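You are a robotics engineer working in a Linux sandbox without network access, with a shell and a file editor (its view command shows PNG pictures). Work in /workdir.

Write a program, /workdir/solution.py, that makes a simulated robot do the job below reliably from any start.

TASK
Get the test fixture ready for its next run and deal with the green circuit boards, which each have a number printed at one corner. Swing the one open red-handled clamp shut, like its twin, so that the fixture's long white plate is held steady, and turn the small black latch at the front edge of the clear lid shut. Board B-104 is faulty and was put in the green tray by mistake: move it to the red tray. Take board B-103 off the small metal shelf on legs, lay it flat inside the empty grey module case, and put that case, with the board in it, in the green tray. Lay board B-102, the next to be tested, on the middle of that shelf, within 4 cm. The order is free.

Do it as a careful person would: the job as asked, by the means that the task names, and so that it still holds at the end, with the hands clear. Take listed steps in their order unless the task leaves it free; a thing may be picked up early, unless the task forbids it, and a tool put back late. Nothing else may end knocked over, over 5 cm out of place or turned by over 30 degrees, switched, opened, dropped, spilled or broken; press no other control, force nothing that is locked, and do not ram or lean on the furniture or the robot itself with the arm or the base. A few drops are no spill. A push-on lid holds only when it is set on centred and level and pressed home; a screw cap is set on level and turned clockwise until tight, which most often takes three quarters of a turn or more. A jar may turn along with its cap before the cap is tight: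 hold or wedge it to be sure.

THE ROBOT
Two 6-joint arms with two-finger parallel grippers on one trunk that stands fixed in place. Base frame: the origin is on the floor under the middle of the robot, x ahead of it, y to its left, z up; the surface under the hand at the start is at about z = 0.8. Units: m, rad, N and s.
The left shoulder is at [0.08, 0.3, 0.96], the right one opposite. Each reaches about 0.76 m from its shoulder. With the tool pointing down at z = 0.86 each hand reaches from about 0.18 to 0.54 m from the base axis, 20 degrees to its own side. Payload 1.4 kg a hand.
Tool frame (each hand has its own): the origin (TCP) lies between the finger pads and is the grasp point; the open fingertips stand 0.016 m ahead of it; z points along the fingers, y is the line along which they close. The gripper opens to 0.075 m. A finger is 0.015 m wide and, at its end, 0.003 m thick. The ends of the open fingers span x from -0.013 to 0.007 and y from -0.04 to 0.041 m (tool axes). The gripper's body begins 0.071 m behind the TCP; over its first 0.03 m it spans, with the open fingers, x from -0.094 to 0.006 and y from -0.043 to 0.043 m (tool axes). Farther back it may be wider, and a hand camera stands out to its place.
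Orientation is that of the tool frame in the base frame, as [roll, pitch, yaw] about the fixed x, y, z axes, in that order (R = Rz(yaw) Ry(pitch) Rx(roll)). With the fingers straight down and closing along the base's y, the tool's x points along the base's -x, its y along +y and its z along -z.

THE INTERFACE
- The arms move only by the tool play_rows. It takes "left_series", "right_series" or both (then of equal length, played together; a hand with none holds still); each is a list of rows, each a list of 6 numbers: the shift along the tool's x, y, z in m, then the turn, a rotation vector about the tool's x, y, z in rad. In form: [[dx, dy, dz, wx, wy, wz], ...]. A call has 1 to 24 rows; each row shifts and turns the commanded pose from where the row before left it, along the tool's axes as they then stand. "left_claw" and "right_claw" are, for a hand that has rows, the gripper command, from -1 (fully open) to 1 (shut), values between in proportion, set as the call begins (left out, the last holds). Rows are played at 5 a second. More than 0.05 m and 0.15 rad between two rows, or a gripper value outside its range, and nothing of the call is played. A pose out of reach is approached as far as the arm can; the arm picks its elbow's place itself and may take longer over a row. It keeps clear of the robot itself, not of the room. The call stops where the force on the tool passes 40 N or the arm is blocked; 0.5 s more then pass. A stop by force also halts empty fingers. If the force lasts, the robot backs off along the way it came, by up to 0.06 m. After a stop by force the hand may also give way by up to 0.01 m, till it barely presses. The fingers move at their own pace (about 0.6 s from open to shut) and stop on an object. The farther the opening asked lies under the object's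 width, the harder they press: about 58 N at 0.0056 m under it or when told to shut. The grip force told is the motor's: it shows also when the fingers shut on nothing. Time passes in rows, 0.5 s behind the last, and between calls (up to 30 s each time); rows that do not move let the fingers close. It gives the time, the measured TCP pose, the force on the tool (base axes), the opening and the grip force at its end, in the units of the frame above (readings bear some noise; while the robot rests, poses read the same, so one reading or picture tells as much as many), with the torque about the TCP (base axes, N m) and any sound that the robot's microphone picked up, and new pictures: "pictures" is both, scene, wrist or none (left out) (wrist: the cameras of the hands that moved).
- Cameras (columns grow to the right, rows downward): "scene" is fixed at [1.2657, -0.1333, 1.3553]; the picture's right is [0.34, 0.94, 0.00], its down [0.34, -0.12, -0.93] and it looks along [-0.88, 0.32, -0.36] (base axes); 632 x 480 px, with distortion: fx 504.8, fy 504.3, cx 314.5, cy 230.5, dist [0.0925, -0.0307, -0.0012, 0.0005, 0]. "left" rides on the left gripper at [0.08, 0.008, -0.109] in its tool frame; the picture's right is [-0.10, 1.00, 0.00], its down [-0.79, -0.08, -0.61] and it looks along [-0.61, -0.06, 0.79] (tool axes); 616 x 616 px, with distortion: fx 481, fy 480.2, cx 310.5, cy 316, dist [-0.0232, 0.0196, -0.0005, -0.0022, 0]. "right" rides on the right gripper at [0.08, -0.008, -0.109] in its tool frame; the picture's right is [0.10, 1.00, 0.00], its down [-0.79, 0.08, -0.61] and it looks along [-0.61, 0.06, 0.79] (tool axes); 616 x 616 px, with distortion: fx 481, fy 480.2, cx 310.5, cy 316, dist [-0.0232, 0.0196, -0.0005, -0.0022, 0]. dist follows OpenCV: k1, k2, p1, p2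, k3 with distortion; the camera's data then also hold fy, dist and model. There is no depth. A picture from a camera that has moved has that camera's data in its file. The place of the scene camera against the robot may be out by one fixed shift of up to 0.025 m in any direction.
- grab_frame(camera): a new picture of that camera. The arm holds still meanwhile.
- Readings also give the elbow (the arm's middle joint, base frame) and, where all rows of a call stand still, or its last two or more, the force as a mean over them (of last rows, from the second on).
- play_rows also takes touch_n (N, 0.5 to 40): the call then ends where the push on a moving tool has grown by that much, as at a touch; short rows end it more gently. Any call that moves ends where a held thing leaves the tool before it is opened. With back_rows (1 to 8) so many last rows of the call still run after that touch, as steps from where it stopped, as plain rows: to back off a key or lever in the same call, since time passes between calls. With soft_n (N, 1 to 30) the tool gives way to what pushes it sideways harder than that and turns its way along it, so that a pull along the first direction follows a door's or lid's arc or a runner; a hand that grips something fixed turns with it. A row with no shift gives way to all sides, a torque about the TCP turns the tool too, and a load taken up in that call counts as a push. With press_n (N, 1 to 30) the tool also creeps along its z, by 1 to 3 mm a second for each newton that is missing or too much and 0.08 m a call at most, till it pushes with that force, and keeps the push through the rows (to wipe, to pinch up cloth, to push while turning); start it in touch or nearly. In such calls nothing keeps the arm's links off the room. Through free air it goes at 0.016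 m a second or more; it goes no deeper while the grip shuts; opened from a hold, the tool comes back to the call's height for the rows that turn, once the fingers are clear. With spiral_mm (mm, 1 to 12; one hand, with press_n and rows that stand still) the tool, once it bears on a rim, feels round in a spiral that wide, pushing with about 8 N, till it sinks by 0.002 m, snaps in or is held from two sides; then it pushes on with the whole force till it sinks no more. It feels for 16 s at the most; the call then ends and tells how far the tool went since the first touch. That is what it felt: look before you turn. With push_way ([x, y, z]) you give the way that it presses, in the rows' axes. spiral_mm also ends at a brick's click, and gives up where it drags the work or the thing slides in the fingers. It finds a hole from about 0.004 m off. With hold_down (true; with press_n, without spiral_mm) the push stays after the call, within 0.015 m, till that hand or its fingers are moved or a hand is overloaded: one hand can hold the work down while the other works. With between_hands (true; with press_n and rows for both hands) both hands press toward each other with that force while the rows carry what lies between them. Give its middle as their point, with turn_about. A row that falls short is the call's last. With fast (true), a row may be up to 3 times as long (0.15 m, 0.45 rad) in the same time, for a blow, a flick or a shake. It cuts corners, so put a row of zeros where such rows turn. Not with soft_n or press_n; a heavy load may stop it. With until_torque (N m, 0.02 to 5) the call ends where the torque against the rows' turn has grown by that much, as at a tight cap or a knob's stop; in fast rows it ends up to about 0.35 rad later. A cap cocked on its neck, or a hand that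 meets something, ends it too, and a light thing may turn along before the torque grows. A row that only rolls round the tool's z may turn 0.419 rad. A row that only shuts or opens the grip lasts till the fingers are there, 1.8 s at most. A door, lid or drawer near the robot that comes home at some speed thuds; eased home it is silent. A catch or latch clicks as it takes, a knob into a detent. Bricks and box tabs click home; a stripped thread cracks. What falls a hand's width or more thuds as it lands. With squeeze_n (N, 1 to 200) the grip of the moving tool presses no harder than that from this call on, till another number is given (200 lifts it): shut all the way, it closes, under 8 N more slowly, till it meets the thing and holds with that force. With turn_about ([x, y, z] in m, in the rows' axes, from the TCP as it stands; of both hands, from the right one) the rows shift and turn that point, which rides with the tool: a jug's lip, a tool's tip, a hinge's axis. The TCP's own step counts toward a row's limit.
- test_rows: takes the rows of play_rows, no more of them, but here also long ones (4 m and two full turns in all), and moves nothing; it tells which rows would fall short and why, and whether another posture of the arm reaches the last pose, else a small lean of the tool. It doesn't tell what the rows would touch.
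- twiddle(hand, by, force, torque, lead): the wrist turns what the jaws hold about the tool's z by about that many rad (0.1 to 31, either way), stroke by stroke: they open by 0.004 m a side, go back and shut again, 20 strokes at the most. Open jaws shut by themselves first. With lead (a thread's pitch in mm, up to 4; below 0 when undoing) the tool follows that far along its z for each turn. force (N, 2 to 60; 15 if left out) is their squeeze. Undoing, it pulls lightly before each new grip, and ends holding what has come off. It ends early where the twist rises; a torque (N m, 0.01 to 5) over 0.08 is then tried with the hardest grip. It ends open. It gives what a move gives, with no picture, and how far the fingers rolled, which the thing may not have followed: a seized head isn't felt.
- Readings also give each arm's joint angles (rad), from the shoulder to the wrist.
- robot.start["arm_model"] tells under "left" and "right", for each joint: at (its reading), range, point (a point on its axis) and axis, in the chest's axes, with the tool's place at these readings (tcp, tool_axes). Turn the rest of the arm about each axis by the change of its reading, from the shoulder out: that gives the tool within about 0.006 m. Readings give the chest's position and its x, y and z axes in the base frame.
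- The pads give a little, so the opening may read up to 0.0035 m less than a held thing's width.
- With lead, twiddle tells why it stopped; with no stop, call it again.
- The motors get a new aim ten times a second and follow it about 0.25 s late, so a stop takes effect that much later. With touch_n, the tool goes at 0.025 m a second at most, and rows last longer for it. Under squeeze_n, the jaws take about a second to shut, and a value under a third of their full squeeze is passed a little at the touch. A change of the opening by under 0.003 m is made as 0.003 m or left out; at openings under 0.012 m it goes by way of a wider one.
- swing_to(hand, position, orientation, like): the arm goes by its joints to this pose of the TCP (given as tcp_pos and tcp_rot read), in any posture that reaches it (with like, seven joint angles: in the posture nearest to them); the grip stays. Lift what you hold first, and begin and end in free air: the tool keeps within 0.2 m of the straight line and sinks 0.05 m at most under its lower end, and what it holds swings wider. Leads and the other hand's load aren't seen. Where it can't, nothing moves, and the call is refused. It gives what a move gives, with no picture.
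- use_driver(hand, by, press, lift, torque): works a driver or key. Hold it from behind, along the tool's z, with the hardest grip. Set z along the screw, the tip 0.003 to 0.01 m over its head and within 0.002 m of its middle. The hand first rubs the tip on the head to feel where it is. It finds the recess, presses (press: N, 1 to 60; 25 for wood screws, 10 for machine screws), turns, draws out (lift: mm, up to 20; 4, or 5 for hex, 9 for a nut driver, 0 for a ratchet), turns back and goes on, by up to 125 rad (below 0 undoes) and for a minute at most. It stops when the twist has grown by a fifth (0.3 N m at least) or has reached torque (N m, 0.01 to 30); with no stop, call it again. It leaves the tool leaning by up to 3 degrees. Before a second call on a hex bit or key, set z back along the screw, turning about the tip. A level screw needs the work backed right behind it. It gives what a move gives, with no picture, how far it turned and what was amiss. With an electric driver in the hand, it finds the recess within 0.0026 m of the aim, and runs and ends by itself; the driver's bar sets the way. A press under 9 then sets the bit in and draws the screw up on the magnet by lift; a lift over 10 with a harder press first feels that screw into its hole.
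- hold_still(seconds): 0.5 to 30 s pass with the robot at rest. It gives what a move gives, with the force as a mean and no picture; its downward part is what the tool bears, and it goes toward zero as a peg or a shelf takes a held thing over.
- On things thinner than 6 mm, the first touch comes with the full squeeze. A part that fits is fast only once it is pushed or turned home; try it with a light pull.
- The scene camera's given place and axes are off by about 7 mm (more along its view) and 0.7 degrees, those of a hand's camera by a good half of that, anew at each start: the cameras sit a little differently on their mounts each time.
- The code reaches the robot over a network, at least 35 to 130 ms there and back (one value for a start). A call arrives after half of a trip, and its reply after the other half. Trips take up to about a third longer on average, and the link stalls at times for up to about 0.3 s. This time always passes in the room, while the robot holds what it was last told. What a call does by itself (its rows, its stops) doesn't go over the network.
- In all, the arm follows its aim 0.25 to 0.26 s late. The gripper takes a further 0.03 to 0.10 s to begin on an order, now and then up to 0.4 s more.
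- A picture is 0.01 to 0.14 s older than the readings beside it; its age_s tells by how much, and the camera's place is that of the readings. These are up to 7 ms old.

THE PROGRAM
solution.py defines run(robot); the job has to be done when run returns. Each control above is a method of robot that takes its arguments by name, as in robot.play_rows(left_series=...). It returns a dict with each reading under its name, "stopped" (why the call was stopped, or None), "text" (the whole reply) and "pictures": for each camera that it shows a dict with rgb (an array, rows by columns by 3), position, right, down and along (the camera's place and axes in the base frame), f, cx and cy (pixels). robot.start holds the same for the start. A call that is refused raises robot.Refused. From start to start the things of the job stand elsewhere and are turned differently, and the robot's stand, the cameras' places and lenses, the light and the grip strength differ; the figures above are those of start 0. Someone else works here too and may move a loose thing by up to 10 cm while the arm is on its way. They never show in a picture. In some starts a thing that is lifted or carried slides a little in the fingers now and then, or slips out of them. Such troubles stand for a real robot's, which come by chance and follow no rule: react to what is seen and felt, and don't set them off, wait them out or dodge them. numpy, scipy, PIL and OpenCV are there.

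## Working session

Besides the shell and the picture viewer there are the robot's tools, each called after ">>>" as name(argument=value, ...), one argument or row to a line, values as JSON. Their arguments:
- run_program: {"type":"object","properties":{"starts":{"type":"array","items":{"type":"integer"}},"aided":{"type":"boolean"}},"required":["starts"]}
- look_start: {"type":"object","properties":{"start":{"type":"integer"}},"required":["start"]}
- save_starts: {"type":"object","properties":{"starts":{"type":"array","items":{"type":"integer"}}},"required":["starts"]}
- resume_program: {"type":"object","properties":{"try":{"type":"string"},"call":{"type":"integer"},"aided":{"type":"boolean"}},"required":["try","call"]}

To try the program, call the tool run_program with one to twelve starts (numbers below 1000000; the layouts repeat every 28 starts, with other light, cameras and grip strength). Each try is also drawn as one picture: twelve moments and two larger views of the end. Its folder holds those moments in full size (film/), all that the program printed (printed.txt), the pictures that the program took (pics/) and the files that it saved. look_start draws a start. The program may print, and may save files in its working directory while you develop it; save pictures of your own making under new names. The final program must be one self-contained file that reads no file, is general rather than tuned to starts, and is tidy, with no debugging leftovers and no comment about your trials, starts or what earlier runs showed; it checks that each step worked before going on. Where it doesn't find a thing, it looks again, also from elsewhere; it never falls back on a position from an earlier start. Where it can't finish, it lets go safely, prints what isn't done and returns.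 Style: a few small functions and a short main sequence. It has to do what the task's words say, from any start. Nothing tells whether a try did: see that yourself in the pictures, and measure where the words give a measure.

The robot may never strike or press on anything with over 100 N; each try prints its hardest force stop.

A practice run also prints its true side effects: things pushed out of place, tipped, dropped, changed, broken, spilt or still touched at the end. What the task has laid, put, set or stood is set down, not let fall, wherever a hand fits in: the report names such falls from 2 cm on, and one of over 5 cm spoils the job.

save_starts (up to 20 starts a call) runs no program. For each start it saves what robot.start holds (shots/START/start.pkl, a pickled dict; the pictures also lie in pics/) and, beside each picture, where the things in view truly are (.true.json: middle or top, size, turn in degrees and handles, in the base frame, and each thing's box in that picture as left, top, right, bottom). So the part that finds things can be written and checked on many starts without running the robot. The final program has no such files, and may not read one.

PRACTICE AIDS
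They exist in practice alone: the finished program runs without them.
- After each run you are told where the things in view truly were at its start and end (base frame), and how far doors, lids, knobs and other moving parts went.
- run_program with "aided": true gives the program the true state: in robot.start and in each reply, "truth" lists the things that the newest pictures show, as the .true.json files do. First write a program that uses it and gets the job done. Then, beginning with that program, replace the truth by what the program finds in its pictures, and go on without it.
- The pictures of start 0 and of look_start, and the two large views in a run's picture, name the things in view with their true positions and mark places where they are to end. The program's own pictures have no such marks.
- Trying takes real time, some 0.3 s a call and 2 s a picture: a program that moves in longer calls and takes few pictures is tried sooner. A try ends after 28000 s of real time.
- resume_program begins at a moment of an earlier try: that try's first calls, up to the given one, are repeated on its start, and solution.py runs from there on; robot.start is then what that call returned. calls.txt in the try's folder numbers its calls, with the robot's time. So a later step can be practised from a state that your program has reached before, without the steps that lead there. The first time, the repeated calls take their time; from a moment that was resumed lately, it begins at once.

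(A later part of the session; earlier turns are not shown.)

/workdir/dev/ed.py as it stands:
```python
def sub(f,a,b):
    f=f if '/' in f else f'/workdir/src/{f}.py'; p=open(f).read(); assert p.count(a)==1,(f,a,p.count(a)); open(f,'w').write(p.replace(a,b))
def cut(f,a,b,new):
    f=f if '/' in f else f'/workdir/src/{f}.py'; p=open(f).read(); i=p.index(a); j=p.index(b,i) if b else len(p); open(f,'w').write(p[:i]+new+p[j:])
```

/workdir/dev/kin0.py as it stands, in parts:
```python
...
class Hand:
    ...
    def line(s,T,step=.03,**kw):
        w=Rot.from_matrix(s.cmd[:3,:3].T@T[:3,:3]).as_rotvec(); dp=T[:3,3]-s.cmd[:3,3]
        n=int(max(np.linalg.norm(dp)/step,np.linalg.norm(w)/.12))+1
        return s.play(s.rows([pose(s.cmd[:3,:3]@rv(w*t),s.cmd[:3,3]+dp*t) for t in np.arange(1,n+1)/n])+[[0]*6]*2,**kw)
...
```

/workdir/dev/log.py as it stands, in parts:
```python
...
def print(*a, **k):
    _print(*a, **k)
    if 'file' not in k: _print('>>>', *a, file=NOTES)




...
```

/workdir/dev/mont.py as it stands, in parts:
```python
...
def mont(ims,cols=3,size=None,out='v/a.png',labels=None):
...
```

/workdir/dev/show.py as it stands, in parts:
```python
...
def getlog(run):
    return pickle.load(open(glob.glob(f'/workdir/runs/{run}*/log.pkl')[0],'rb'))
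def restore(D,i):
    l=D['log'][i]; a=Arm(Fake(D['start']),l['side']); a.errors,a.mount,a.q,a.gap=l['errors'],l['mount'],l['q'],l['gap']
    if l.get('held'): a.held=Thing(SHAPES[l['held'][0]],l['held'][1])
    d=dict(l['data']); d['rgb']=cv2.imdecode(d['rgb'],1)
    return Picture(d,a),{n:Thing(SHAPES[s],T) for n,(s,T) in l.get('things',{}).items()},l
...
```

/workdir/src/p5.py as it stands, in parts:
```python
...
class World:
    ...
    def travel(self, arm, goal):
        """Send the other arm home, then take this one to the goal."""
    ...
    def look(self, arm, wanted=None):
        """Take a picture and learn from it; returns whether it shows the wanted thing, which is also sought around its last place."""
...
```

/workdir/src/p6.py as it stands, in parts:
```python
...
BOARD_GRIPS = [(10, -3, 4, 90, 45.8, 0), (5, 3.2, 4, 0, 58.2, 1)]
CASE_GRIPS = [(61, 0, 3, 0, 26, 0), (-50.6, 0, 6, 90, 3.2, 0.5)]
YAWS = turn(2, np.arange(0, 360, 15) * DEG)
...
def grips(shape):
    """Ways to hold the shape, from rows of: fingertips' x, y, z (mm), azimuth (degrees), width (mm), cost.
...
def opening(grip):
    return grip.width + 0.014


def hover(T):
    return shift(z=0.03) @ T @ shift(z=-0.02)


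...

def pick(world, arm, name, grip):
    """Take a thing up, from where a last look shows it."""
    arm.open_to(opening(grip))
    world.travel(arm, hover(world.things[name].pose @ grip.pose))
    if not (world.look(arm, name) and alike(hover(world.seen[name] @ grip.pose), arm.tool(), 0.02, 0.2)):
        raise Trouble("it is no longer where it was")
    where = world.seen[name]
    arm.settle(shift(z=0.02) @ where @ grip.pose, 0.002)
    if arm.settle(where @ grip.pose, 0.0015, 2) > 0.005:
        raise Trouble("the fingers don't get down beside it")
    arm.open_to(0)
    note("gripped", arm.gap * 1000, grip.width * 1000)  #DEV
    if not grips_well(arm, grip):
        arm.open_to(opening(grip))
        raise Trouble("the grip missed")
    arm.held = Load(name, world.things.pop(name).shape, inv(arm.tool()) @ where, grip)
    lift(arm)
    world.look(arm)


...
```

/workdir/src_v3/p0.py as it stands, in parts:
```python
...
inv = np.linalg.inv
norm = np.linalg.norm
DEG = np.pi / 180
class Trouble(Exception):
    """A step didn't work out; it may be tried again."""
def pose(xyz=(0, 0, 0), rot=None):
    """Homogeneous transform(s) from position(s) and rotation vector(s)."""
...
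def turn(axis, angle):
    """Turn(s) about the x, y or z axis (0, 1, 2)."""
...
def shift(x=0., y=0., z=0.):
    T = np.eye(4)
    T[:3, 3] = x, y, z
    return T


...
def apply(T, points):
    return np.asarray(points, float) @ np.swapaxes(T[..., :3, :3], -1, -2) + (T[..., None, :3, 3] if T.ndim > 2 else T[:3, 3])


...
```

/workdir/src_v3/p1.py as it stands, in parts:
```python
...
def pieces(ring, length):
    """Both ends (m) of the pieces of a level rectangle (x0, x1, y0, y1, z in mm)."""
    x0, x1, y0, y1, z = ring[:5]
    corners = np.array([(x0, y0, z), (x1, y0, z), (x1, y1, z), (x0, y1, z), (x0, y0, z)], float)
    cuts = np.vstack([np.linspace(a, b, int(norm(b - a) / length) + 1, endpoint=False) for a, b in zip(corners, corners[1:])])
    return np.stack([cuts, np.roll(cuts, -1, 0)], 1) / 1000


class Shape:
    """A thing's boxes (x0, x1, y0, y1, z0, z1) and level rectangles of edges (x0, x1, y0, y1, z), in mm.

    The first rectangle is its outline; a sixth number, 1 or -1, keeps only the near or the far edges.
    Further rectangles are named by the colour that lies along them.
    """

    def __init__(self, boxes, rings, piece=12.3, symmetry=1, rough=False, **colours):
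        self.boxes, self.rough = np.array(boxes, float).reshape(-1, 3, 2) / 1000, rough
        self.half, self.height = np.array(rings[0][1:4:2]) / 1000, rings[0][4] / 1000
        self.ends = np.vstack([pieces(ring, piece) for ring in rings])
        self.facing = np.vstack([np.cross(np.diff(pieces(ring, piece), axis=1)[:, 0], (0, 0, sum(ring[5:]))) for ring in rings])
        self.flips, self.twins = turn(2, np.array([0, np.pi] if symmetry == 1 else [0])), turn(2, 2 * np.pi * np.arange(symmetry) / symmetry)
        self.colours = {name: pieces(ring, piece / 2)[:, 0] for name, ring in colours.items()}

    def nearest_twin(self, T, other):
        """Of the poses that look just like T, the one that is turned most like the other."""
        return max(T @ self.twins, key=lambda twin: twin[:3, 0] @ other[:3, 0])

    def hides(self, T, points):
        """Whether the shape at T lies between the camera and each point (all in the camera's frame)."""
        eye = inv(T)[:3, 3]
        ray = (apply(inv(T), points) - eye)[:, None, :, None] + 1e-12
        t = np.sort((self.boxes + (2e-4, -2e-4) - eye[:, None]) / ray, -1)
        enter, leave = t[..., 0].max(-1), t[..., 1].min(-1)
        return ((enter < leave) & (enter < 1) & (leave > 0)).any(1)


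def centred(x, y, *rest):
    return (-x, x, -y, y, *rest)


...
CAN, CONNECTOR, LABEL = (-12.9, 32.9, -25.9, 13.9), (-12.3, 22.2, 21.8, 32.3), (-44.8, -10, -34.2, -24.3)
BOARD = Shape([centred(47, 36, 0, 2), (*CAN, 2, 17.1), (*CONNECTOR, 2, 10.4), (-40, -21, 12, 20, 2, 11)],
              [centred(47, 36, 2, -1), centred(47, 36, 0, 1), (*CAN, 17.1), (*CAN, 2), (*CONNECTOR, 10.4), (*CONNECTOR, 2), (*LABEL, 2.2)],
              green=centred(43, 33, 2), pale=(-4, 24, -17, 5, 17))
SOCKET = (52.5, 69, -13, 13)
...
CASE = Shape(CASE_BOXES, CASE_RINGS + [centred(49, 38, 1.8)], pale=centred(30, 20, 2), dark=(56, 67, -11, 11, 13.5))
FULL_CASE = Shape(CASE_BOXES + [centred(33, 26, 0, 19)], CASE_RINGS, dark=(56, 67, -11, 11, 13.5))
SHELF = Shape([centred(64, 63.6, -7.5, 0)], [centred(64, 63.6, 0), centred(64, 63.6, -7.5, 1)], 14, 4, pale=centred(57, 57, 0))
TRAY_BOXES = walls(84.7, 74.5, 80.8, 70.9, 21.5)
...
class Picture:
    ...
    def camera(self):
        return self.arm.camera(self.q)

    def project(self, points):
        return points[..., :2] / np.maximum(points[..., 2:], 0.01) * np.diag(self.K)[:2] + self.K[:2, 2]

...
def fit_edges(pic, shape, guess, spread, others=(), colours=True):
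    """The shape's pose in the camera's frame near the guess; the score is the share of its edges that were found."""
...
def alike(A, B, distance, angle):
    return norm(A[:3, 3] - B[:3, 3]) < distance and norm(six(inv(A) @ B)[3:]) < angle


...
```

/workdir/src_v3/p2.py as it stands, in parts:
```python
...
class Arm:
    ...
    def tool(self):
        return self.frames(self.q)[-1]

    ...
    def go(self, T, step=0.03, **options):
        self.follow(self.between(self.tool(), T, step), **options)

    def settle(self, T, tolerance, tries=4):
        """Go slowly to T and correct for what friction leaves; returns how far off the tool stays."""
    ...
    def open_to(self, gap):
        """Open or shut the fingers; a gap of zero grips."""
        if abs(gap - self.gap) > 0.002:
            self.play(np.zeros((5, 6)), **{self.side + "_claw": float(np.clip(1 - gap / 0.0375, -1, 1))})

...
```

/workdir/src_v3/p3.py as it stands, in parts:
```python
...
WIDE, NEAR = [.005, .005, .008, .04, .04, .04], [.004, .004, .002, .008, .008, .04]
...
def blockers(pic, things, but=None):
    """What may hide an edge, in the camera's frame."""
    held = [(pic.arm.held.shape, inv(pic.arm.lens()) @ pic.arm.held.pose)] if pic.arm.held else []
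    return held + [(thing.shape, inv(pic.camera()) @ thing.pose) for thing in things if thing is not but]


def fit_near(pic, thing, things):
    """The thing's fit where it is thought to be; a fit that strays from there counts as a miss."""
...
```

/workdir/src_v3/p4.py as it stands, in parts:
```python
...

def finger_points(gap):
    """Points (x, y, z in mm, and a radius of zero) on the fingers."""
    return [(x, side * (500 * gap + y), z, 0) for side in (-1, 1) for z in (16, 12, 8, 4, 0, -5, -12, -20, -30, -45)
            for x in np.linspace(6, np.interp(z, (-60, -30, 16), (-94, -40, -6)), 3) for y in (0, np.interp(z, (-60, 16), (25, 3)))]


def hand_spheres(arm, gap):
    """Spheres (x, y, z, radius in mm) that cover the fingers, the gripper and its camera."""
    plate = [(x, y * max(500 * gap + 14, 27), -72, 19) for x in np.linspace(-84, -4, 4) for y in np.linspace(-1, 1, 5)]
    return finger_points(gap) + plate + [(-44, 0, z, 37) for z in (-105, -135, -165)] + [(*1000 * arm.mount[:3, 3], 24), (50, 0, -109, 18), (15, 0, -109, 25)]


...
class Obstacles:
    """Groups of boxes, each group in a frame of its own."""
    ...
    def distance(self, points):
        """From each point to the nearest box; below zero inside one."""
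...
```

View /workdir/v/a.png

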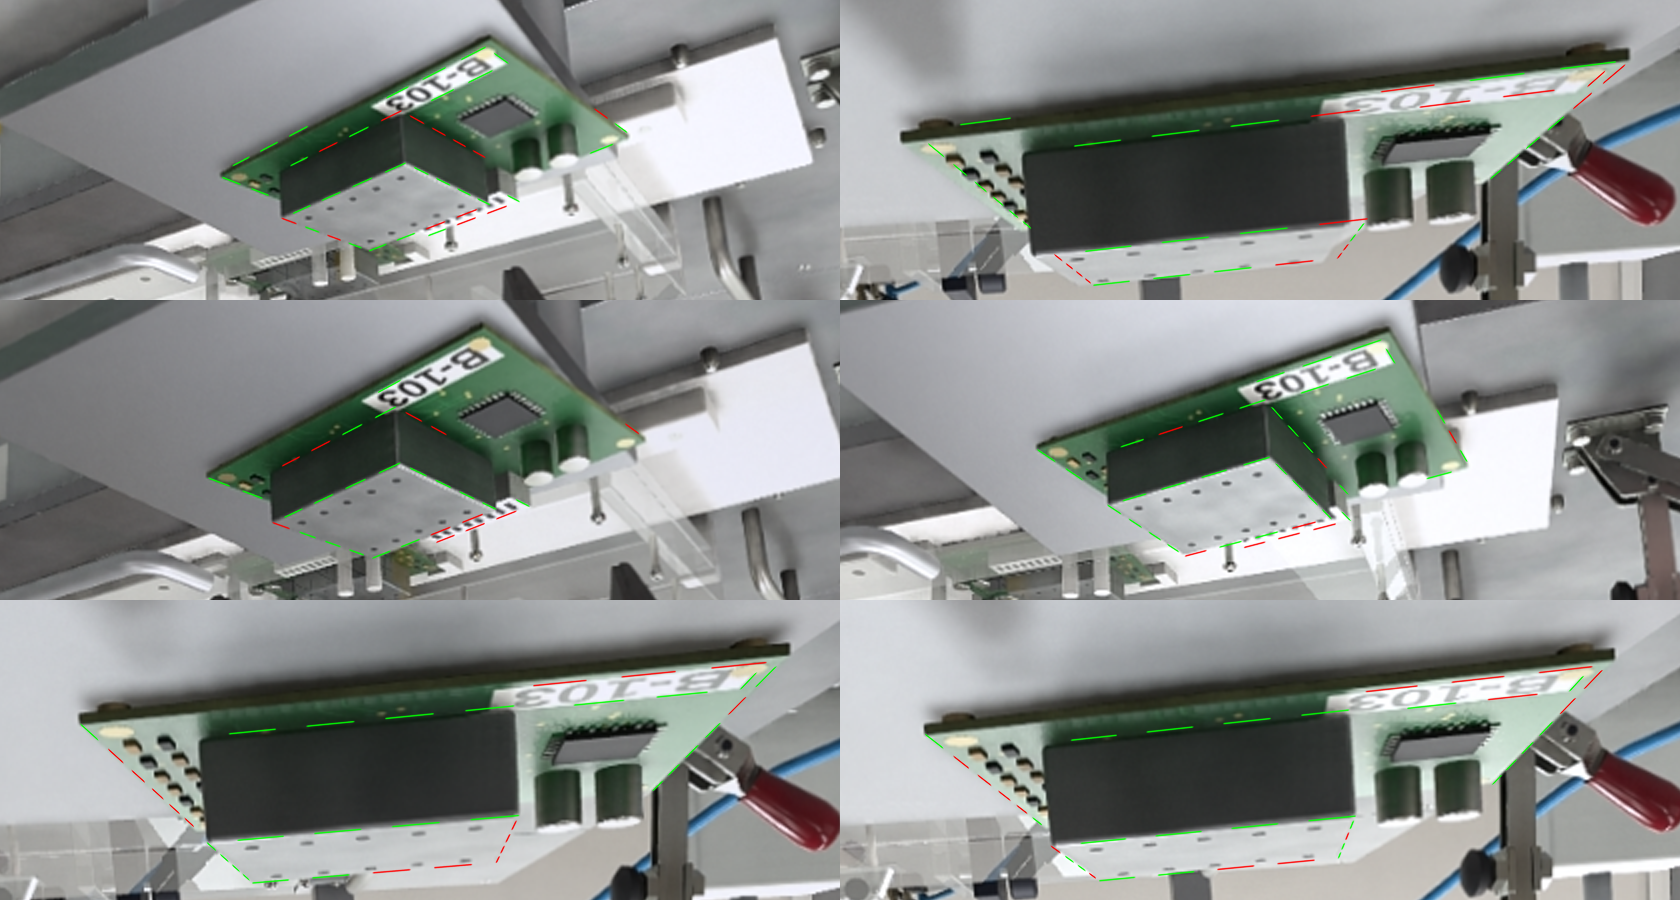

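```bash
cd /workdir && cat > dev/t46.py <<'EOF'
"""board bench on logged pictures: t46.py variant"""
from show import *
from p6 import *
import p1,p3
from multiprocessing import Pool
cv2.setNumThreads(1)
np.set_printoptions(precision=1,suppress=True,linewidth=200)
V=sys.argv[1]
if 's' in V: SHELF.boxes=np.array([centred(64,63.6,-7.5,-5)],float).reshape(-1,3,2)/1000
def add(shape,ends,facing=None):
    shape.ends=np.vstack([shape.ends,ends]); shape.facing=np.vstack([shape.facing,np.zeros((len(ends),3))])
if 'p' in V: add(BOARD,np.array([[(x,y,z),(x,y,z+7.5)] for x in CAN[:2] for y in CAN[2:] for z in (2,9.5)])/1000)
if 'q' in V: add(BOARD,np.array([[(x,y,2),(x,y,17)] for x in CAN[:2] for y in CAN[2:]])/1000)
def truths(l):
    tr=l['truth']; tr=tr['things'] if isinstance(tr,dict) else tr
    return [pose(t['centre'][:2]+[t['centre'][2]-.009],[0,0,t['yaw']*DEG]) for t in tr if t['name']=='circuit board' and 'yaw' in t and not t['tilt']]
def job(run):
    D=getlog(run); out=[]; rng=np.random.default_rng(0); offs={'left':[], 'right':[]}; items=[]
    for i,l in enumerate(D['log']):
        w=l.get('wanted')
        if not w or w[0]!='B' or w not in l['things']: continue
        T=l['things'][w][1]; c=truths(l)
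        if not c: continue
        P=min(c,key=lambda P:norm((P-T)[:3,3]))
        if norm((P-T)[:3,3])>.03: continue
        items.append((i,w,P))
        if w in l['fits'] and l['fits'][w][0]>.55 and P[2,3]<.9: offs[l['side']].append((T-P)[:3,3])
    allo=offs['left']+offs['right']
    for i,w,P in items:
        pic,things,l=restore(D,i); P=pose(np.median(allo,0))@P
        if P[2,3]>.9 and 'shelf' in l['fits']: 
            tr=l['truth']; tr=tr['things'] if isinstance(tr,dict) else tr
            S=[t['top'] for t in tr if t['name']=='pick-off shelf']
            if S: P=pose((pic.camera()@l['fits']['shelf'][1])[:3,3]-S[0]+(0,.011,0)-np.median(allo,0))@P
        cam=inv(P)@pic.camera(); elev=np.arcsin(cam[2,3]/norm(cam[:3,3]))/DEG
        for k in range(2):
            th=things[w]; th.pose=pose(rng.normal(0,1,3)*(.003,.003,.001))@P@turn(2,rng.normal(0,.02))
            f=fit_near(pic,th,list(things.values()))
            e=np.full(3,99.) if f.pose is None else (pic.camera()@f.pose-P)[:3,3]*1000
            out.append((run,i,('shelf' if P[2,3]>.9 else 'table')+(' <22' if elev<22 else ' <35' if elev<35 else ' hi'),f.score,f.share,*e))
    return out
if __name__=='__main__':
    runs=[r.split('/')[-1] for r in sorted(glob.glob('/workdir/runs/01[57]_*'))]
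    R=sum(Pool(2).map(job,runs,1),[])
    for k in sorted({r[2] for r in R}):
        A=np.array([r[3:] for r in R if r[2]==k]); ok=A[:,0]>.4; e=norm(A[:,2:4],axis=1)
        print(f'{k:10s} n={len(A):3d} found {ok.mean():.2f} score {np.percentile(A[:,0],[10,50])*100} share {np.median(A[:,1]):.2f} err {np.percentile(e[ok],[50,90,100])} z {np.percentile(A[ok,4],[10,50,90])}')
EOF
for v in a s sp sq; do echo $v; timeout 140 ./py dev/t46.py $v; done
```

```text
a
shelf <22  n= 78 found 0.62 score [ 0.  46.2] share 0.41 err [ 4.3  6.8 12.4] z [-1.1  0.3  1.2]
shelf <35  n=164 found 0.93 score [42.5 55.8] share 0.41 err [3.3 5.4 7.5] z [-1.7 -0.3  0.4]
shelf hi   n= 12 found 1.00 score [62.5 67.9] share 0.49 err [2.5 3.4 3.4] z [-1.3 -0.5  0.5]
table <22  n=  4 found 1.00 score [63.6 65.6] share 0.47 err [1.3 1.8 1.8] z [-0.5 -0.2  0.1]
table <35  n= 56 found 1.00 score [59.3 66. ] share 0.48 err [1.3 2.7 3.7] z [-0.7  0.1  1.1]
table hi   n=122 found 0.98 score [61.7 67.9] share 0.53 err [1.5 2.9 6.1] z [-1.   0.1  1.3]
s
shelf <22  n= 78 found 0.64 score [31.7 47. ] share 0.41 err [ 4.   6.8 12.4] z [-1.4  0.3  1.1]
shelf <35  n=164 found 0.98 score [46.1 56.5] share 0.47 err [3.6 5.7 6.9] z [-2.  -0.6  0.4]
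shelf hi   n= 12 found 1.00 score [58.7 65.9] share 0.50 err [2.5 3.4 3.5] z [-1.3 -0.5  0.5]
table <22  n=  4 found 1.00 score [63.6 65.6] share 0.47 err [1.3 1.8 1.8] z [-0.5 -0.2  0.1]
table <35  n= 56 found 1.00 score [59.3 66. ] share 0.48 err [1.3 2.7 3.7] z [-0.7  0.1  1.1]
table hi   n=122 found 0.98 score [61.7 67.9] share 0.53 err [1.5 2.9 6.1] z [-1.   0.1  1.3]
sp
shelf <22  n= 78 found 0.81 score [38.2 47.6] share 0.42 err [3.3 5.6 7. ] z [-2.5  0.2  1. ]
shelf <35  n=164 found 0.98 score [47.8 56.3] share 0.49 err [3.7 5.7 8. ] z [-1.9 -0.7  0.4]
shelf hi   n= 12 found 1.00 score [59.1 65.8] share 0.50 err [2.6 3.5 3.5] z [-1.4 -0.5  0.5]
table <22  n=  4 found 1.00 score [62.4 65.4] share 0.47 err [1.2 1.9 1.9] z [-0.5 -0.2  0.2]
table <35  n= 56 found 1.00 score [60.3 65.8] share 0.47 err [1.3 2.8 3.1] z [-0.7  0.1  1.1]
table hi   n=122 found 0.98 score [61.8 67.5] share 0.53 err [1.5 2.9 6.2] z [-1.   0.1  1.4]
sq
shelf <22  n= 78 found 0.67 score [34.8 47.2] share 0.41 err [4.  6.1 7.3] z [-1.6  0.2  1.1]
shelf <35  n=164 found 0.98 score [46.3 56. ] share 0.48 err [3.6 5.8 7.2] z [-2.  -0.6  0.3]
shelf hi   n= 12 found 1.00 score [59.1 66.3] share 0.50 err [2.6 3.5 3.5] z [-1.3 -0.5  0.5]
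table <22  n=  4 found 1.00 score [63.  65.5] share 0.47 err [1.3 1.9 1.9] z [-0.5 -0.2  0.1]
table <35  n= 56 found 1.00 score [59.7 65.9] share 0.47 err [1.3 2.7 3.7] z [-0.7  0.1  1.1]
table hi   n=122 found 0.98 score [61.6 67.6] share 0.53 err [1.5 2.9 6.2] z [-1.   0.1  1.3]
```

```bash
cd /workdir && cat >> dev/t46.py <<'EOF'
    if len(sys.argv)>2:
        bad=list(dict.fromkeys((r[0],r[1]) for r in R if r[3]<.4)); print(bad); ims=[]
        for run,i in bad[::max(1,len(bad)//8)][:8]:
            D=getlog(run); pic,things,l=restore(D,i); th=things[l['wanted']]
            fs=[fit_edges(pic,BOARD,inv(pic.camera())@pose(np.random.default_rng(k).normal(0,.003,3))@th.pose,NEAR,blockers(pic,things.values(),th),colours=False) for k in range(8)]
            best=max(fs,key=lambda f:f.score); print(run,i,[round(f.score,2) for f in fs])
            if best.pose is None: continue
            f=fit_edges(pic,BOARD,best.pose,np.array(NEAR)*.1,blockers(pic,things.values(),th),colours=False)
            im=cv2.resize(pic.rgb[...,::-1].astype(np.uint8),None,fx=2,fy=2,interpolation=cv2.INTER_CUBIC)
            for a,b,w in zip(*pic.dbg,pic.dbgw): cv2.line(im,tuple((a*32+8).astype(int)),tuple(((a+(b-a)*.6)*32+8).astype(int)),(0,255,0) if w>.4 else (0,0,255),1,cv2.LINE_AA,4)
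            c=pic.project(best.pose[:3,3]).astype(int)*2; m=im[max(c[1]-110,0):max(c[1]-110,0)+260,max(c[0]-440,0):max(c[0]-440,0)+880]
            ims.append(cv2.copyMakeBorder(m,0,260-m.shape[0],0,880-m.shape[1],0))
        mont(ims,2)
EOF
./py dev/t46.py sp show | tail -10
```

```text
table hi   n=122 found 0.98 score [61.8 67.5] share 0.53 err [1.5 2.9 6.2] z [-1.   0.1  1.4]
[('015_start0', 23), ('015_start17', 62), ('015_start17', 136), ('015_start8', 59), ('017_start28', 23), ('017_start41', 39), ('017_start41', 44), ('017_start41', 47), ('017_start45', 77), ('017_start53', 49), ('017_start53', 58), ('017_start53', 71), ('017_start53', 81), ('017_start53', 91)]
015_start0 23 [np.float64(0.65), np.float64(0.65), np.float64(0.65), np.float64(0.65), np.float64(0.65), np.float64(0.65), np.float64(0.65), np.float64(0.65)]
015_start17 62 [np.float64(0.53), np.float64(0.53), np.float64(0.53), np.float64(0.53), np.float64(0.53), np.float64(0.53), np.float64(0.53), np.float64(0.53)]
015_start17 136 [np.float64(0.53), np.float64(0.53), np.float64(0.52), np.float64(0.52), np.float64(0.52), np.float64(0.52), np.float64(0.53), np.float64(0.52)]
015_start8 59 [np.float64(0.43), np.float64(0.43), np.float64(0.44), np.float64(0.43), np.float64(0.43), np.float64(0.43), np.float64(0.45), np.float64(0.45)]
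017_start28 23 [np.float64(0.61), np.float64(0.61), np.float64(0.61), np.float64(0.61), np.float64(0.58), np.float64(0.61), np.float64(0.61), np.float64(0.61)]
017_start41 39 [np.float64(0.53), np.float64(0.53), np.float64(0.53), np.float64(0.37), np.float64(0.53), np.float64(0.53), np.float64(0.53), np.float64(0.53)]
017_start41 44 [np.float64(0.53), np.float64(0.53), np.float64(0.48), np.float64(0.53), np.float64(0.53), np.float64(0.49), np.float64(0.47), np.float64(0.53)]
017_start41 47 [np.float64(0.57), np.float64(0.57), np.float64(0.57), np.float64(0.57), np.float64(0.57), np.float64(0.57), np.float64(0.57), np.float64(0.56)]
```

View /workdir/v/a.png

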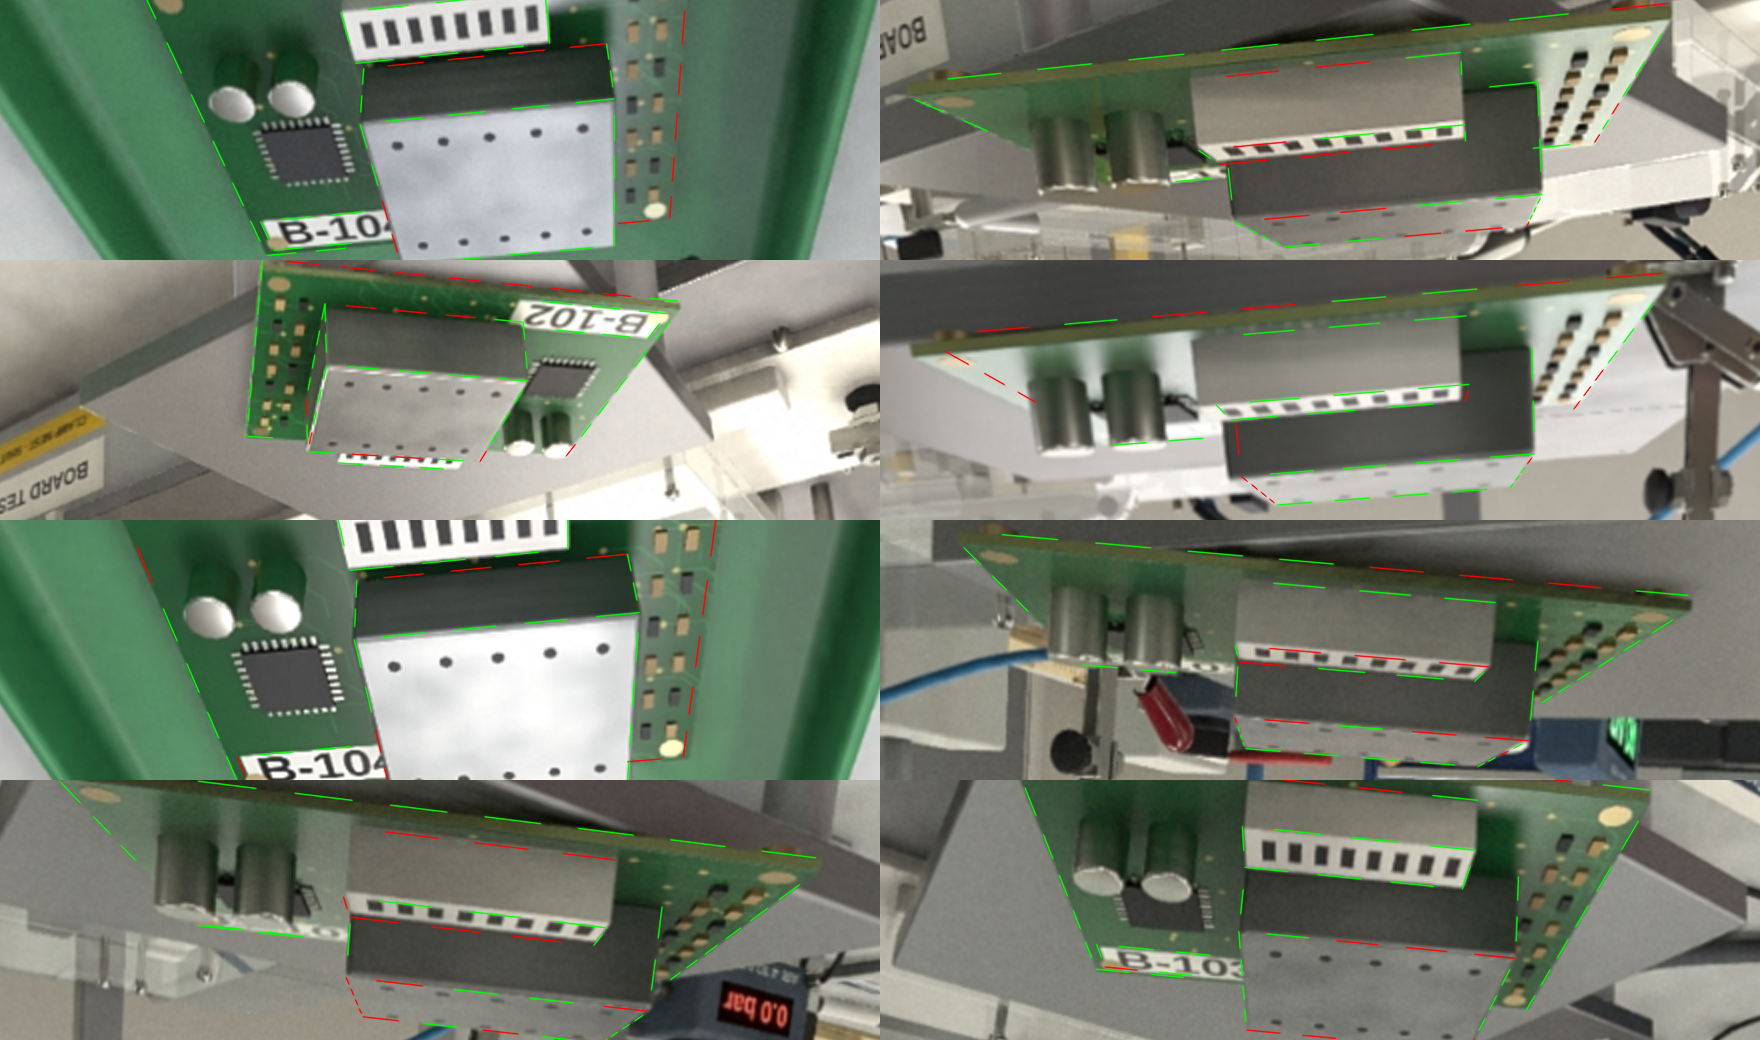

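```bash
cd /workdir && cat > dev/t47.py <<'EOF'
from t46 import *
def job(run):
    D=getlog(run); out=[]
    for i,l in enumerate(D['log']):
        w=l.get('wanted')
        if not w or w[0]!='B' or w not in l['things'] or l['things'][w][1][2,3]<.9: continue
        pic,things,l=restore(D,i); th=things[w]; c=truths(l)
        if not c or min(norm((P-th.pose)[:2,3]) for P in c)>.02: continue
        cam=inv(th.pose)@pic.camera(); elev=np.arcsin(cam[2,3]/norm(cam[:3,3]))/DEG
        f=fit_near(pic,th,list(things.values())); g=fit_edges(pic,BOARD,inv(pic.camera())@th.pose,NEAR,blockers(pic,things.values(),th),colours=False)
        out.append((run[4:],i,round(elev),w in l['fits'],round(f.score,2),round(g.score,2),None if g.pose is None else (pic.camera()@g.pose-th.pose)[:3,3]*1000))
    return out
if __name__=='__main__':
    runs=[r.split('/')[-1] for r in sorted(glob.glob('/workdir/runs/01[57]_*'))]
    R=sum(Pool(2).map(job,runs,1),[])
    print(len(R),'was',np.mean([r[3] for r in R]),'now',np.mean([r[4]>.4 for r in R]),np.percentile([r[5] for r in R],[5,20,50])*100)
    for r in R:
        if r[4]<=.43: print(*r)
EOF
./py dev/t47.py sp
```

```text
122 was 0.7540983606557377 now 0.9016393442622951 [36.1 48.2 55. ]
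start17 146 18 False 0.36 0.36 [-6.9  4.3 -3.7]
start8 78 12 False 0.32 0.32 [-1.7 -3.2  1. ]
start45 77 23 False 0.23 0.23 [-0.3  4.  -4.3]
start53 40 13 False 0.29 0.29 [-2.1  8.9  2.6]
start53 46 15 False 0.41 0.41 [-5.   3.1  1.4]
start53 49 13 False 0.36 0.36 [-4.9  2.5  0.8]
start53 55 14 False 0.41 0.41 [-5.4  1.6 -0.3]
start53 58 14 False 0.38 0.38 [-5.9  1.7  0.3]
start53 67 15 False 0.4 0.4 [-6.   1.3 -0.3]
start53 71 14 False 0.38 0.38 [-5.9  1.7  0.3]
start53 77 14 False 0.41 0.41 [-5.8  1.5  0.2]
start53 81 14 False 0.39 0.39 [-6.   1.6 -0.2]
start53 91 15 False 0.38 0.38 [-5.2  1.4  0.2]
start53 95 13 True 0.3 0.3 [ 6.6  1.  -0.6]
start53 126 23 False 0.24 0.24 [ 1.9  4.2 -2.7]
```

```bash
cd /workdir && grep -E 'PLAN|>>>|MOVED|STOPPED|real|look#|gripped|settle' runs/017_start36/notes.txt | sed 's/  */ /g; s/\[ /[/g' | cut -c1-170 | awk -F'[][]' '($2+0>=195 && $2+0<=232) || /^>>> case/'
```

```text
[196] look#63 l B-103 | case 0.48/0.61[-10.1 -2. 1. ]-0.5 | B-103 0.68/0.38[-10.2 -1.7 1.4]0.1
[198] look#64 l green tray | green tray 0.58/0.50[-11.6 -1.8 0. ]-0.5
[200] look#65 l case | case 0.48/0.75[-11.9 -3.2 0.4]-0.5
[200] PLAN case right 0.026 20 False [0.7 0.7 0.7]
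[204] look#66 r case | case 0.44/0.46[-11.2 -2. 0.2]-0.3
[205] settle [-1.8 0.9 -0.2] [-0.3 -0.1 -0.2]
[206] settle [-1.3 -1.5 -4. ] [0. 0.5 -0.2]
[207] settle [1.4 -0.5 -0.9] [0.1 0.1 -0. ]
[208] settle [2.1 0.1 8.5] [0.1 -0.5 0.3]
[209] settle [1.7 1.5 8.3] [0. -0.8 0.1]
>>> case: the fingers don't get down beside it
[212] look#67 r green tray | green tray 0.63/0.44[-10.4 -3.1 0. ]-0.1 | case 0.48/0.71[-9.1 -1.4 -1. ]-0.3
[212] PLAN case right 0.026 20 False [1. 0.7 0.7]
[214] look#68 r case | case 0.42/0.45[-10.8 -0.9 1.1]0.0
[215] settle [-0.4 0.7 1.1] [0.1 -0.2 -0.2]
[216] settle [0.6 1.3 8.1] [0.1 -0.1 -0. ]
[217] settle [1.3 1.6 6.3] [0.1 -0.5 -0.3]
>>> case: the fingers don't get down beside it
[220] look#69 r green tray | green tray 0.63/0.43[-11.1 -2.8 0. ]-0.1 | case 0.50/0.67[-10.7 -2. -0.7]0.2
[220] PLAN case right 0.026 30 False [1.2 0.9 0.9]
[222] look#70 r case | case 0.43/0.48[-12.1 -2.1 -0.7]-0.1
[223] settle [-0.5 -2.2 -2.4] [-0.1 0.6 -0.2]
[224] settle [0.3 -0.8 -1.8] [0.2 0.1 0.2]
[225] settle [-0. -0.1 0.1] [0.2 0. 0.1]
[226] gripped 25.2 26
[228] look#71 r None | HELD tilt 1.1 [-11.2 -2.7 0.2]-0.2 tilt1
[230] look#72 r green tray | green tray 0.49/0.34[-9. -1.2 0. ]-0.4 | HELD tilt 0.4 [-12.6 -0.9 0.5]-0.1 tilt1
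[232] look#73 r None | green tray 0.47/0.33[-8.4 -1.7 0. ]-0.3 | HELD tilt 0.4 [-12.9 -1.6 -0.7]-0.4 tilt1
```

```bash
cd /workdir && ./py dev/show.py 017_start36 66 68 71 raw
```

```text
(no output)
```

View /workdir/v/a.png

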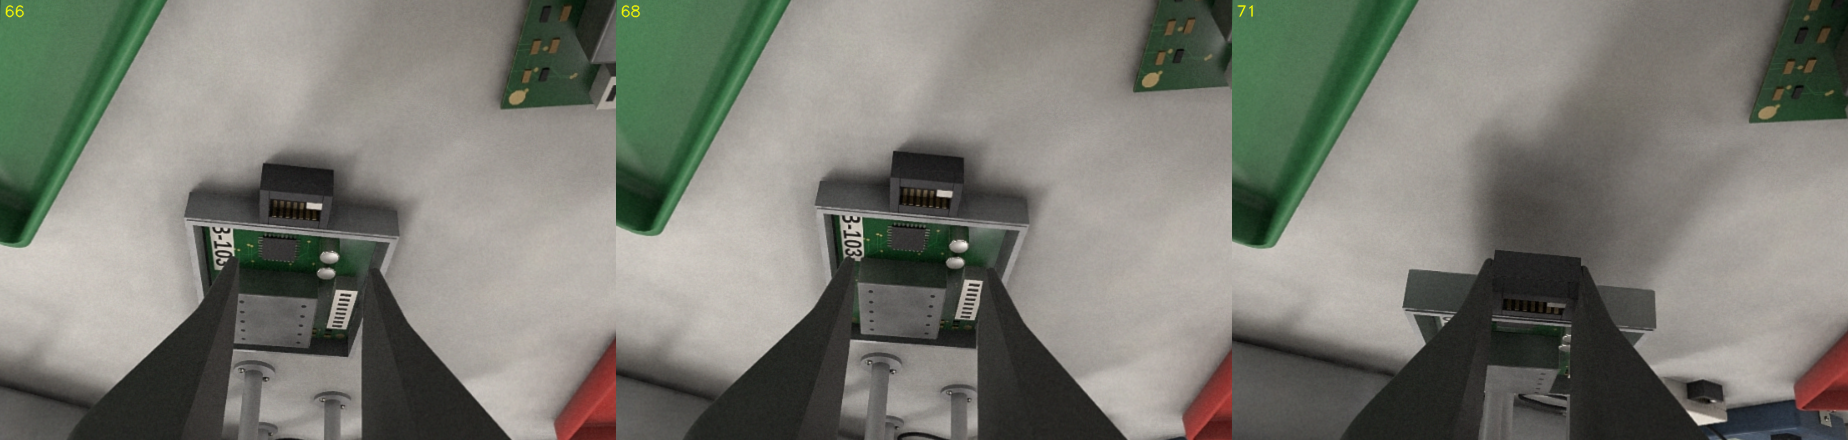

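```bash
cd /workdir && PYTHONPATH=dev python3 - <<'EOF'
from ed import *
sub('p4','''def finger_points(gap):
    """Points (x, y, z in mm, and a radius of zero) on the fingers."""''','''def finger_points(gap, wider=0):
    """Points (x, y, z in mm, and a radius of zero) on the fingers."""''')
sub('p4','np.linspace(6, np.interp(z, (-60, -30, 16), (-94, -40, -6)), 3)','np.linspace(6 + wider, np.interp(z, (-60, -30, 16), (-94, -40, -6)) - wider, 3)')
sub('p4','return finger_points(gap) + plate','return finger_points(gap, 2) + plate')
sub('p6','(61, 0, 3, 0, 26, 0)','(64, 0, 3, 0, 26, 0)')
sub('p1','SHELF = Shape([centred(64, 63.6, -7.5, 0)]','SHELF = Shape([centred(64, 63.6, -7.5, -5)]')
sub('p1','''    Further rectangles are named by the colour that lies along them.
    """

    def __init__(self, boxes, rings, piece=12.3, symmetry=1, rough=False, **colours):''','''    Further rectangles are named by the colour that lies along them. Posts are both ends of upright edges.
    """

    def __init__(self, boxes, rings, piece=12.3, symmetry=1, rough=False, posts=(), **colours):''')
sub('p1','''        self.ends = np.vstack([pieces(ring, piece) for ring in rings])
        self.facing = np.vstack([np.cross(np.diff(pieces(ring, piece), axis=1)[:, 0], (0, 0, sum(ring[5:]))) for ring in rings])
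''','''        edges = [(pieces(ring, piece), sum(ring[5:])) for ring in rings] + [(np.reshape(posts, (-1, 2, 3)) / 1000, 0)]
        self.ends = np.vstack([ends for ends, _ in edges])
        self.facing = np.vstack([np.cross(ends[:, 1] - ends[:, 0], (0, 0, side)) for ends, side in edges])
''')
sub('p1','''              green=centred(43, 33, 2)''','''              posts=[((x, y, z), (x, y, z + 7.5)) for x, y, z in product(CAN[:2], CAN[2:], (2, 9.5))], green=centred(43, 33, 2)''')
cut('p6','def pick(world','    where = world.seen','''def pick(world, arm, name, grip):
    """Take a thing up, from where a last look shows it."""
    def lookout(T):
        return hover(hover(T @ grip.pose)) if grip.edge_on else hover(T @ grip.pose)

    arm.open_to(opening(grip))
    world.travel(arm, lookout(world.things[name].pose))
    if not (world.look(arm, name) and alike(lookout(world.seen[name]), arm.tool(), 0.02, 0.2)):
        raise Trouble("it is no longer where it was")
''')
sub('p6','''    arm.settle(shift(z=0.02) @ where @ grip.pose, 0.002)
''','''    if grip.edge_on:
        arm.go(hover(where @ grip.pose), 0.01)
    arm.settle(shift(z=0.02) @ where @ grip.pose, 0.002)
''')
EOF
timeout 570 python3 dev/mock.py 1 0 | cut -c1-150
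```

```text
0 FAIL [1 0 0 0 1 1] 287 45s 104:l46/10 103:l58/60R 103:l46/60R 103:l46/60R 103:l46/60R 103:l46/60R 103:l46/60R 103:l46/70R 103:l46/60R 103:l46/60R 10
1 FAIL [1 0 0 0 1 1] 649 59s 104:r46/20R 104:l46/0 103:l58/60R 103:l58/60R 103:l58/60R 103:l58/60R 103:l58/60R 103:l58/60R 103:l58/60R 103:l58/60R 103
2 FAIL [1 0 0 0 1 1] 602 50s 104:r46/20 103:l58/70R 103:l58/70R 103:l58/70R 103:r46/60R 103:r46/60R 103:r46/60R 103:r46/60R 103:r46/60R 103:r46/60R 10
3 FAIL [1 0 0 0 1 1] 643 51s 104:r46/10 103:r58/60R 103:r46/60R 103:r46/60R 103:r46/60R 103:r46/60R 103:r46/60R 103:r46/60R 103:r46/60R 103:r46/60R 10
4 FAIL [1 0 0 0 1 1] 239 42s 104:l46/10 103:l46/60R 103:l46/60R 103:l46/60R 103:l46/60R 103:l46/60R 103:l46/60R 103:l46/70R 103:l46/60R 103:l46/60R 10
5 FAIL [1 0 0 0 1 1] 705 61s 104:l58/20 103:r58/60R 103:r58/60R 103:r58/60R 103:r58/60R 103:r58/60R 103:r58/60R 103:r58/60R 103:r58/60R 103:r58/60R 10
6 FAIL [1 0 0 0 1 1] 285 38s 104:l58/20 103:l58/60R 103:l46/60R 103:l46/60R 103:l46/60R 103:l46/60R 103:l46/60R 103:l46/70R 103:l46/60R 103:l46/60R 10
7 FAIL [1 0 0 0 1 1] 655 51s 104:r46/10R 104:l46/20 103:l58/60R 103:r46/60R 103:r46/60R 103:r46/60R 103:r46/60R 103:r46/60R 103:r46/60R 103:r46/60R 10
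8 FAIL [1 0 0 0 1 1] 226 37s 104:r46/20R 104:l46/10 ease 1.1 B-103: no grip leads to its goal|Not done: B-103 in the case, the case in the green tray,
9 FAIL [1 0 0 0 1 1] 243 42s 104:l46/20 103:l46/60R 103:l46/60R 103:l46/60R 103:l46/60R 103:l46/60R 103:l46/60R 103:l46/70R 103:l46/60R 103:l46/60R 10
10 FAIL [1 0 0 0 1 1] 226 36s 104:r46/10R 104:l46/0 ease 0.8 B-103: no grip leads to its goal|Not done: B-103 in the case, the case in the green tray,
11 FAIL [1 0 0 0 1 1] 270 36s 104:r46/20 103:l46/60R 103:l46/60R 103:l46/60R 103:l46/60R 103:l46/60R 103:l46/60R 103:l46/70R 103:l46/60R 103:l46/60R 1
12 FAIL [1 0 0 0 1 1] 292 33s 104:r46/10R 104:l46/10 103:l46/60R 103:l46/60R 103:l46/60R 103:l46/60R 103:l46/60R 103:l46/70R 103:l46/60R 103:l46/60R 1
13 FAIL [1 0 0 0 1 1] 717 49s 104:r46/20 103:r58/60R 103:l58/60R 103:l58/60R 103:l58/60R 103:l58/60R 103:l58/60R 103:l58/60R 103:l58/60R 103:l58/60R 1
14 FAIL [1 0 0 0 1 1] 197 32s 104:l58/20 ease 1.0 B-103: no grip leads to its goal|Not done: B-103 in the case, the case in the green tray, B-102 on t
15 FAIL [1 0 0 0 1 1] 239 37s 104:l46/10 103:l46/60R 103:l46/60R 103:l46/60R 103:l46/60R 103:l46/60R 103:l46/60R 103:l46/70R 103:l46/60R 103:l46/60R 1
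16 FAIL [1 0 0 0 1 1] 643 56s 104:l46/10 103:l58/60R 103:l58/60R 103:l58/60R 103:l58/60R 103:l58/60R 103:l58/60R 103:l58/60R 103:l58/60R 103:l58/60R 1
17 FAIL [1 0 0 0 1 1] 631 47s 104:r46/10 103:r58/70R 103:r58/60R 103:r58/60R 103:r58/60R 103:r58/60R 103:r58/60R 103:r58/60R 103:r58/60R 103:r58/60R 1
18 FAIL [1 0 0 0 1 1] 654 49s 104:r46/10R 104:l46/0 103:r58/70R 103:r58/70R 103:r58/70R 103:r58/70R 103:r58/70R 103:r58/70R 103:r58/70R 103:r58/70R 10
19 FAIL [1 0 0 0 1 1] 647 50s 104:r46/10R 104:l46/0 103:l58/60R 103:l58/60R 103:l58/60R 103:l58/60R 103:l58/60R 103:l58/60R 103:l58/60R 103:l58/60R 10
20 FAIL [1 0 0 0 1 1] 721 50s 104:r46/20 103:l58/60R 103:l58/60R 103:l58/60R 103:l58/60R 103:l58/60R 103:l58/60R 103:l58/60R 103:l58/60R 103:l58/60R 1
21 FAIL [1 0 0 0 1 1] 309 41s 104:l46/10 103:l58/60R 103:l46/60R 103:l46/60R 103:l46/60R 103:l46/60R 103:l46/60R 103:l46/70R 103:l46/60R 103:l46/60R 1
22 FAIL [1 0 0 0 1 1] 643 55s 104:l46/10 103:l58/60R 103:l58/60R 103:l58/60R 103:l58/60R 103:l58/60R 103:l58/60R 103:l58/60R 103:l58/60R 103:l58/60R 1
23 FAIL [1 0 0 0 1 1] 628 49s 104:r46/10 103:r58/60R 103:r46/60R 103:r46/60R 103:r46/60R 103:r46/60R 103:r46/60R 103:r46/60R 103:r46/60R 103:r46/60R 1
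```

```bash
cd /workdir && PYTHONPATH=dev python3 - <<'EOF'
from ed import *
cut('p4','def finger_points','def hand_spheres','''def finger_points(gap, margin=0):
    """Points (x, y, z in mm, and a radius of zero) on the fingers, with a margin along their flanks."""
    return [(x, side * (500 * gap + y), z, 0) for side in (-1, 1) for z in (16, 12, 8, 4, 0, -5, -12, -20, -30, -45)
            for x in np.linspace(6 + margin * (z < 10), np.interp(z, (-60, -30, 16), (-94, -40, -6)) - margin * (z < 10), 3)
            for y in (0, np.interp(z, (-60, 16), (25, 3)))]


''')
EOF
timeout 570 python3 dev/mock.py 1 0 | cut -c1-130
```

```text
0 OK 232 16s 104:l46/10 103:l58/40R 103:l46/10 ase:l3/10 102:l58/40 ease 0.7 All done.
1 FAIL [1 0 0 0 1 1] 201 50s 104:l58/40 103:l58/50R 103:l58/50R 103:l58/50R 103:l58/50R 103:l58/50R 103:l58/50R 103:l58/50R 103:l5
2 OK 232 17s 104:r46/20 103:r58/50R 103:r46/20 ase:r26/20 102:r46/40 ease 0.8 All done.
3 OK 251 16s 104:r46/10 103:r58/40R 103:r46/30 ase:r3/10 102:r58/40 ease 0.7 All done.
4 OK 225 19s 104:l46/10 103:l46/40 ase:l3/10 102:l46/0R 102:l46/40 ease 0.7 All done.
5 OK 261 19s 104:l46/30 103:r58/60R 103:l46/40R 103:l46/10 ase:r3/20 102:l46/40 ease 0.8 All done.
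6 OK 235 20s 104:l46/30 103:l58/40R 103:l46/20 ase:r3/20 102:l46/40 ease 0.8 All done.
7 OK 262 21s 104:r46/30 103:l58/50R 103:r46/20 ase:r3/10 102:r46/10R 102:l46/50 ease 0.8 All done.
8 FAIL [1 0 0 0 1 1] 203 37s 104:l58/40 ease 1.1 B-103: no grip leads to its goal|Not done: B-103 in the case, the case in the gre
9 OK 231 19s 104:l46/20 103:l46/50R 103:l46/10 ase:l3/10 102:l58/40 ease 0.8 All done.
10 FAIL [1 0 0 0 1 1] 203 36s 104:l58/40 ease 0.8 B-103: no grip leads to its goal|Not done: B-103 in the case, the case in the gr
11 OK 262 20s 104:r46/20 103:l46/50R 103:r46/0 ase:r3/0 102:r46/10R 102:l46/50 ease 0.8 All done.
12 OK 208 16s 104:r46/40 103:l46/40 ase:r26/20 102:l58/50 ease 0.7 All done.
13 OK 233 16s 104:r46/20 103:r58/60R 103:r46/40 ase:r26/20 102:r46/40 ease 1.2 All done.
14 FAIL [1 0 0 0 1 1] 199 34s 104:l46/30 ease 1.0 B-103: no grip leads to its goal|Not done: B-103 in the case, the case in the gr
15 OK 200 14s 104:l46/10 103:l46/40 ase:l3/10 102:l58/40 ease 0.7 All done.
16 OK 233 17s 104:l46/10 103:l58/40R 103:l46/10 ase:l3/10 102:l58/40 ease 0.8 All done.
17 OK 261 18s 104:r46/10 103:r58/70R 103:l46/40 ase:r3/10 102:r46/10R 102:l46/50 ease 0.8 All done.
18 FAIL [1 0 0 0 1 1] 631 54s 104:l58/40 103:r58/70R 103:r58/70R 103:r58/70R 103:r58/70R 103:r58/70R 103:r58/70R 103:r58/70R 103:r
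19 OK 265 17s 104:r46/40 103:l58/50R 103:r46/20 ase:r3/20 102:l46/10R 102:l58/50 ease 1.0 All done.
20 OK 207 14s 104:r46/20 103:r46/40 ase:r3/0 102:r58/40 ease 0.7 All done.
21 OK 256 22s 104:l46/10 103:l58/40R 103:l46/10 ase:l3/10 102:l46/0R 102:l46/40 ease 0.7 All done.
22 OK 233 19s 104:l46/10 103:l58/40R 103:l46/20 ase:l3/10 102:l46/40 ease 0.8 All done.
23 OK 233 17s 104:r46/10 103:r58/40R 103:r46/20 ase:r3/10 102:r58/40 ease 0.7 All done.
24 OK 264 20s 104:r46/20 103:l58/50R 103:l46/30 ase:r26/10 102:r46/10R 102:l46/50 ease 0.8 All done.
25 OK 275 23s 104:r46/30 103:l46/60R 103:l46/60R 103:l46/60R 103:l46/60R 103:l46/60R 103:l46/60R 103:r46/60R 103:r46/40 ase:r26/10
26 FAIL [1 0 0 0 1 1] 203 36s 104:r46/40 ease 0.9 B-103: no grip leads to its goal|Not done: B-103 in the case, the case in the gr
27 OK 207 17s 104:l46/10 103:l46/40 ase:l3/10 102:l58/40 ease 0.7 All done.
```

```bash
cd /workdir && PYTHONPATH=dev python3 - <<'EOF'
from ed import *
cut('p4','def finger_points','def hand_spheres','''def finger_points(gap):
    """Points (x, y, z in mm, and a radius of zero) on the fingers."""
    return [(x, side * (500 * gap + y), z, 0) for side in (-1, 1) for z in (16, 12, 8, 4, 0, -5, -12, -20, -30, -45)
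            for x in np.linspace(6, np.interp(z, (-60, -30, 16), (-94, -40, -6)), 3) for y in (0, np.interp(z, (-60, 16), (25, 3)))]


''')
sub('p4','return finger_points(gap, 2) + plate','return finger_points(gap) + plate')
EOF
cat > dev/t48.py <<'EOF'
from p6 import *
np.set_printoptions(precision=1,suppress=True,linewidth=200)
for n,sh in (('board',BOARD),('case',CASE),('full',FULL_CASE)):
    ob=Obstacles([(np.eye(4),sh.boxes)])
    print(n); print(np.array([ob.distance(apply(g.pose,np.array(finger_points(opening(g)))[:,:3]/1000)).min()*1000 for g in grips(sh)]).reshape(-1,10))
EOF
./py dev/t48.py
```

```text
Traceback (most recent call last):
  File "/workdir/dev/t48.py", line 1, in <module>
    from p6 import *
ModuleNotFoundError: No module named 'p6'
```

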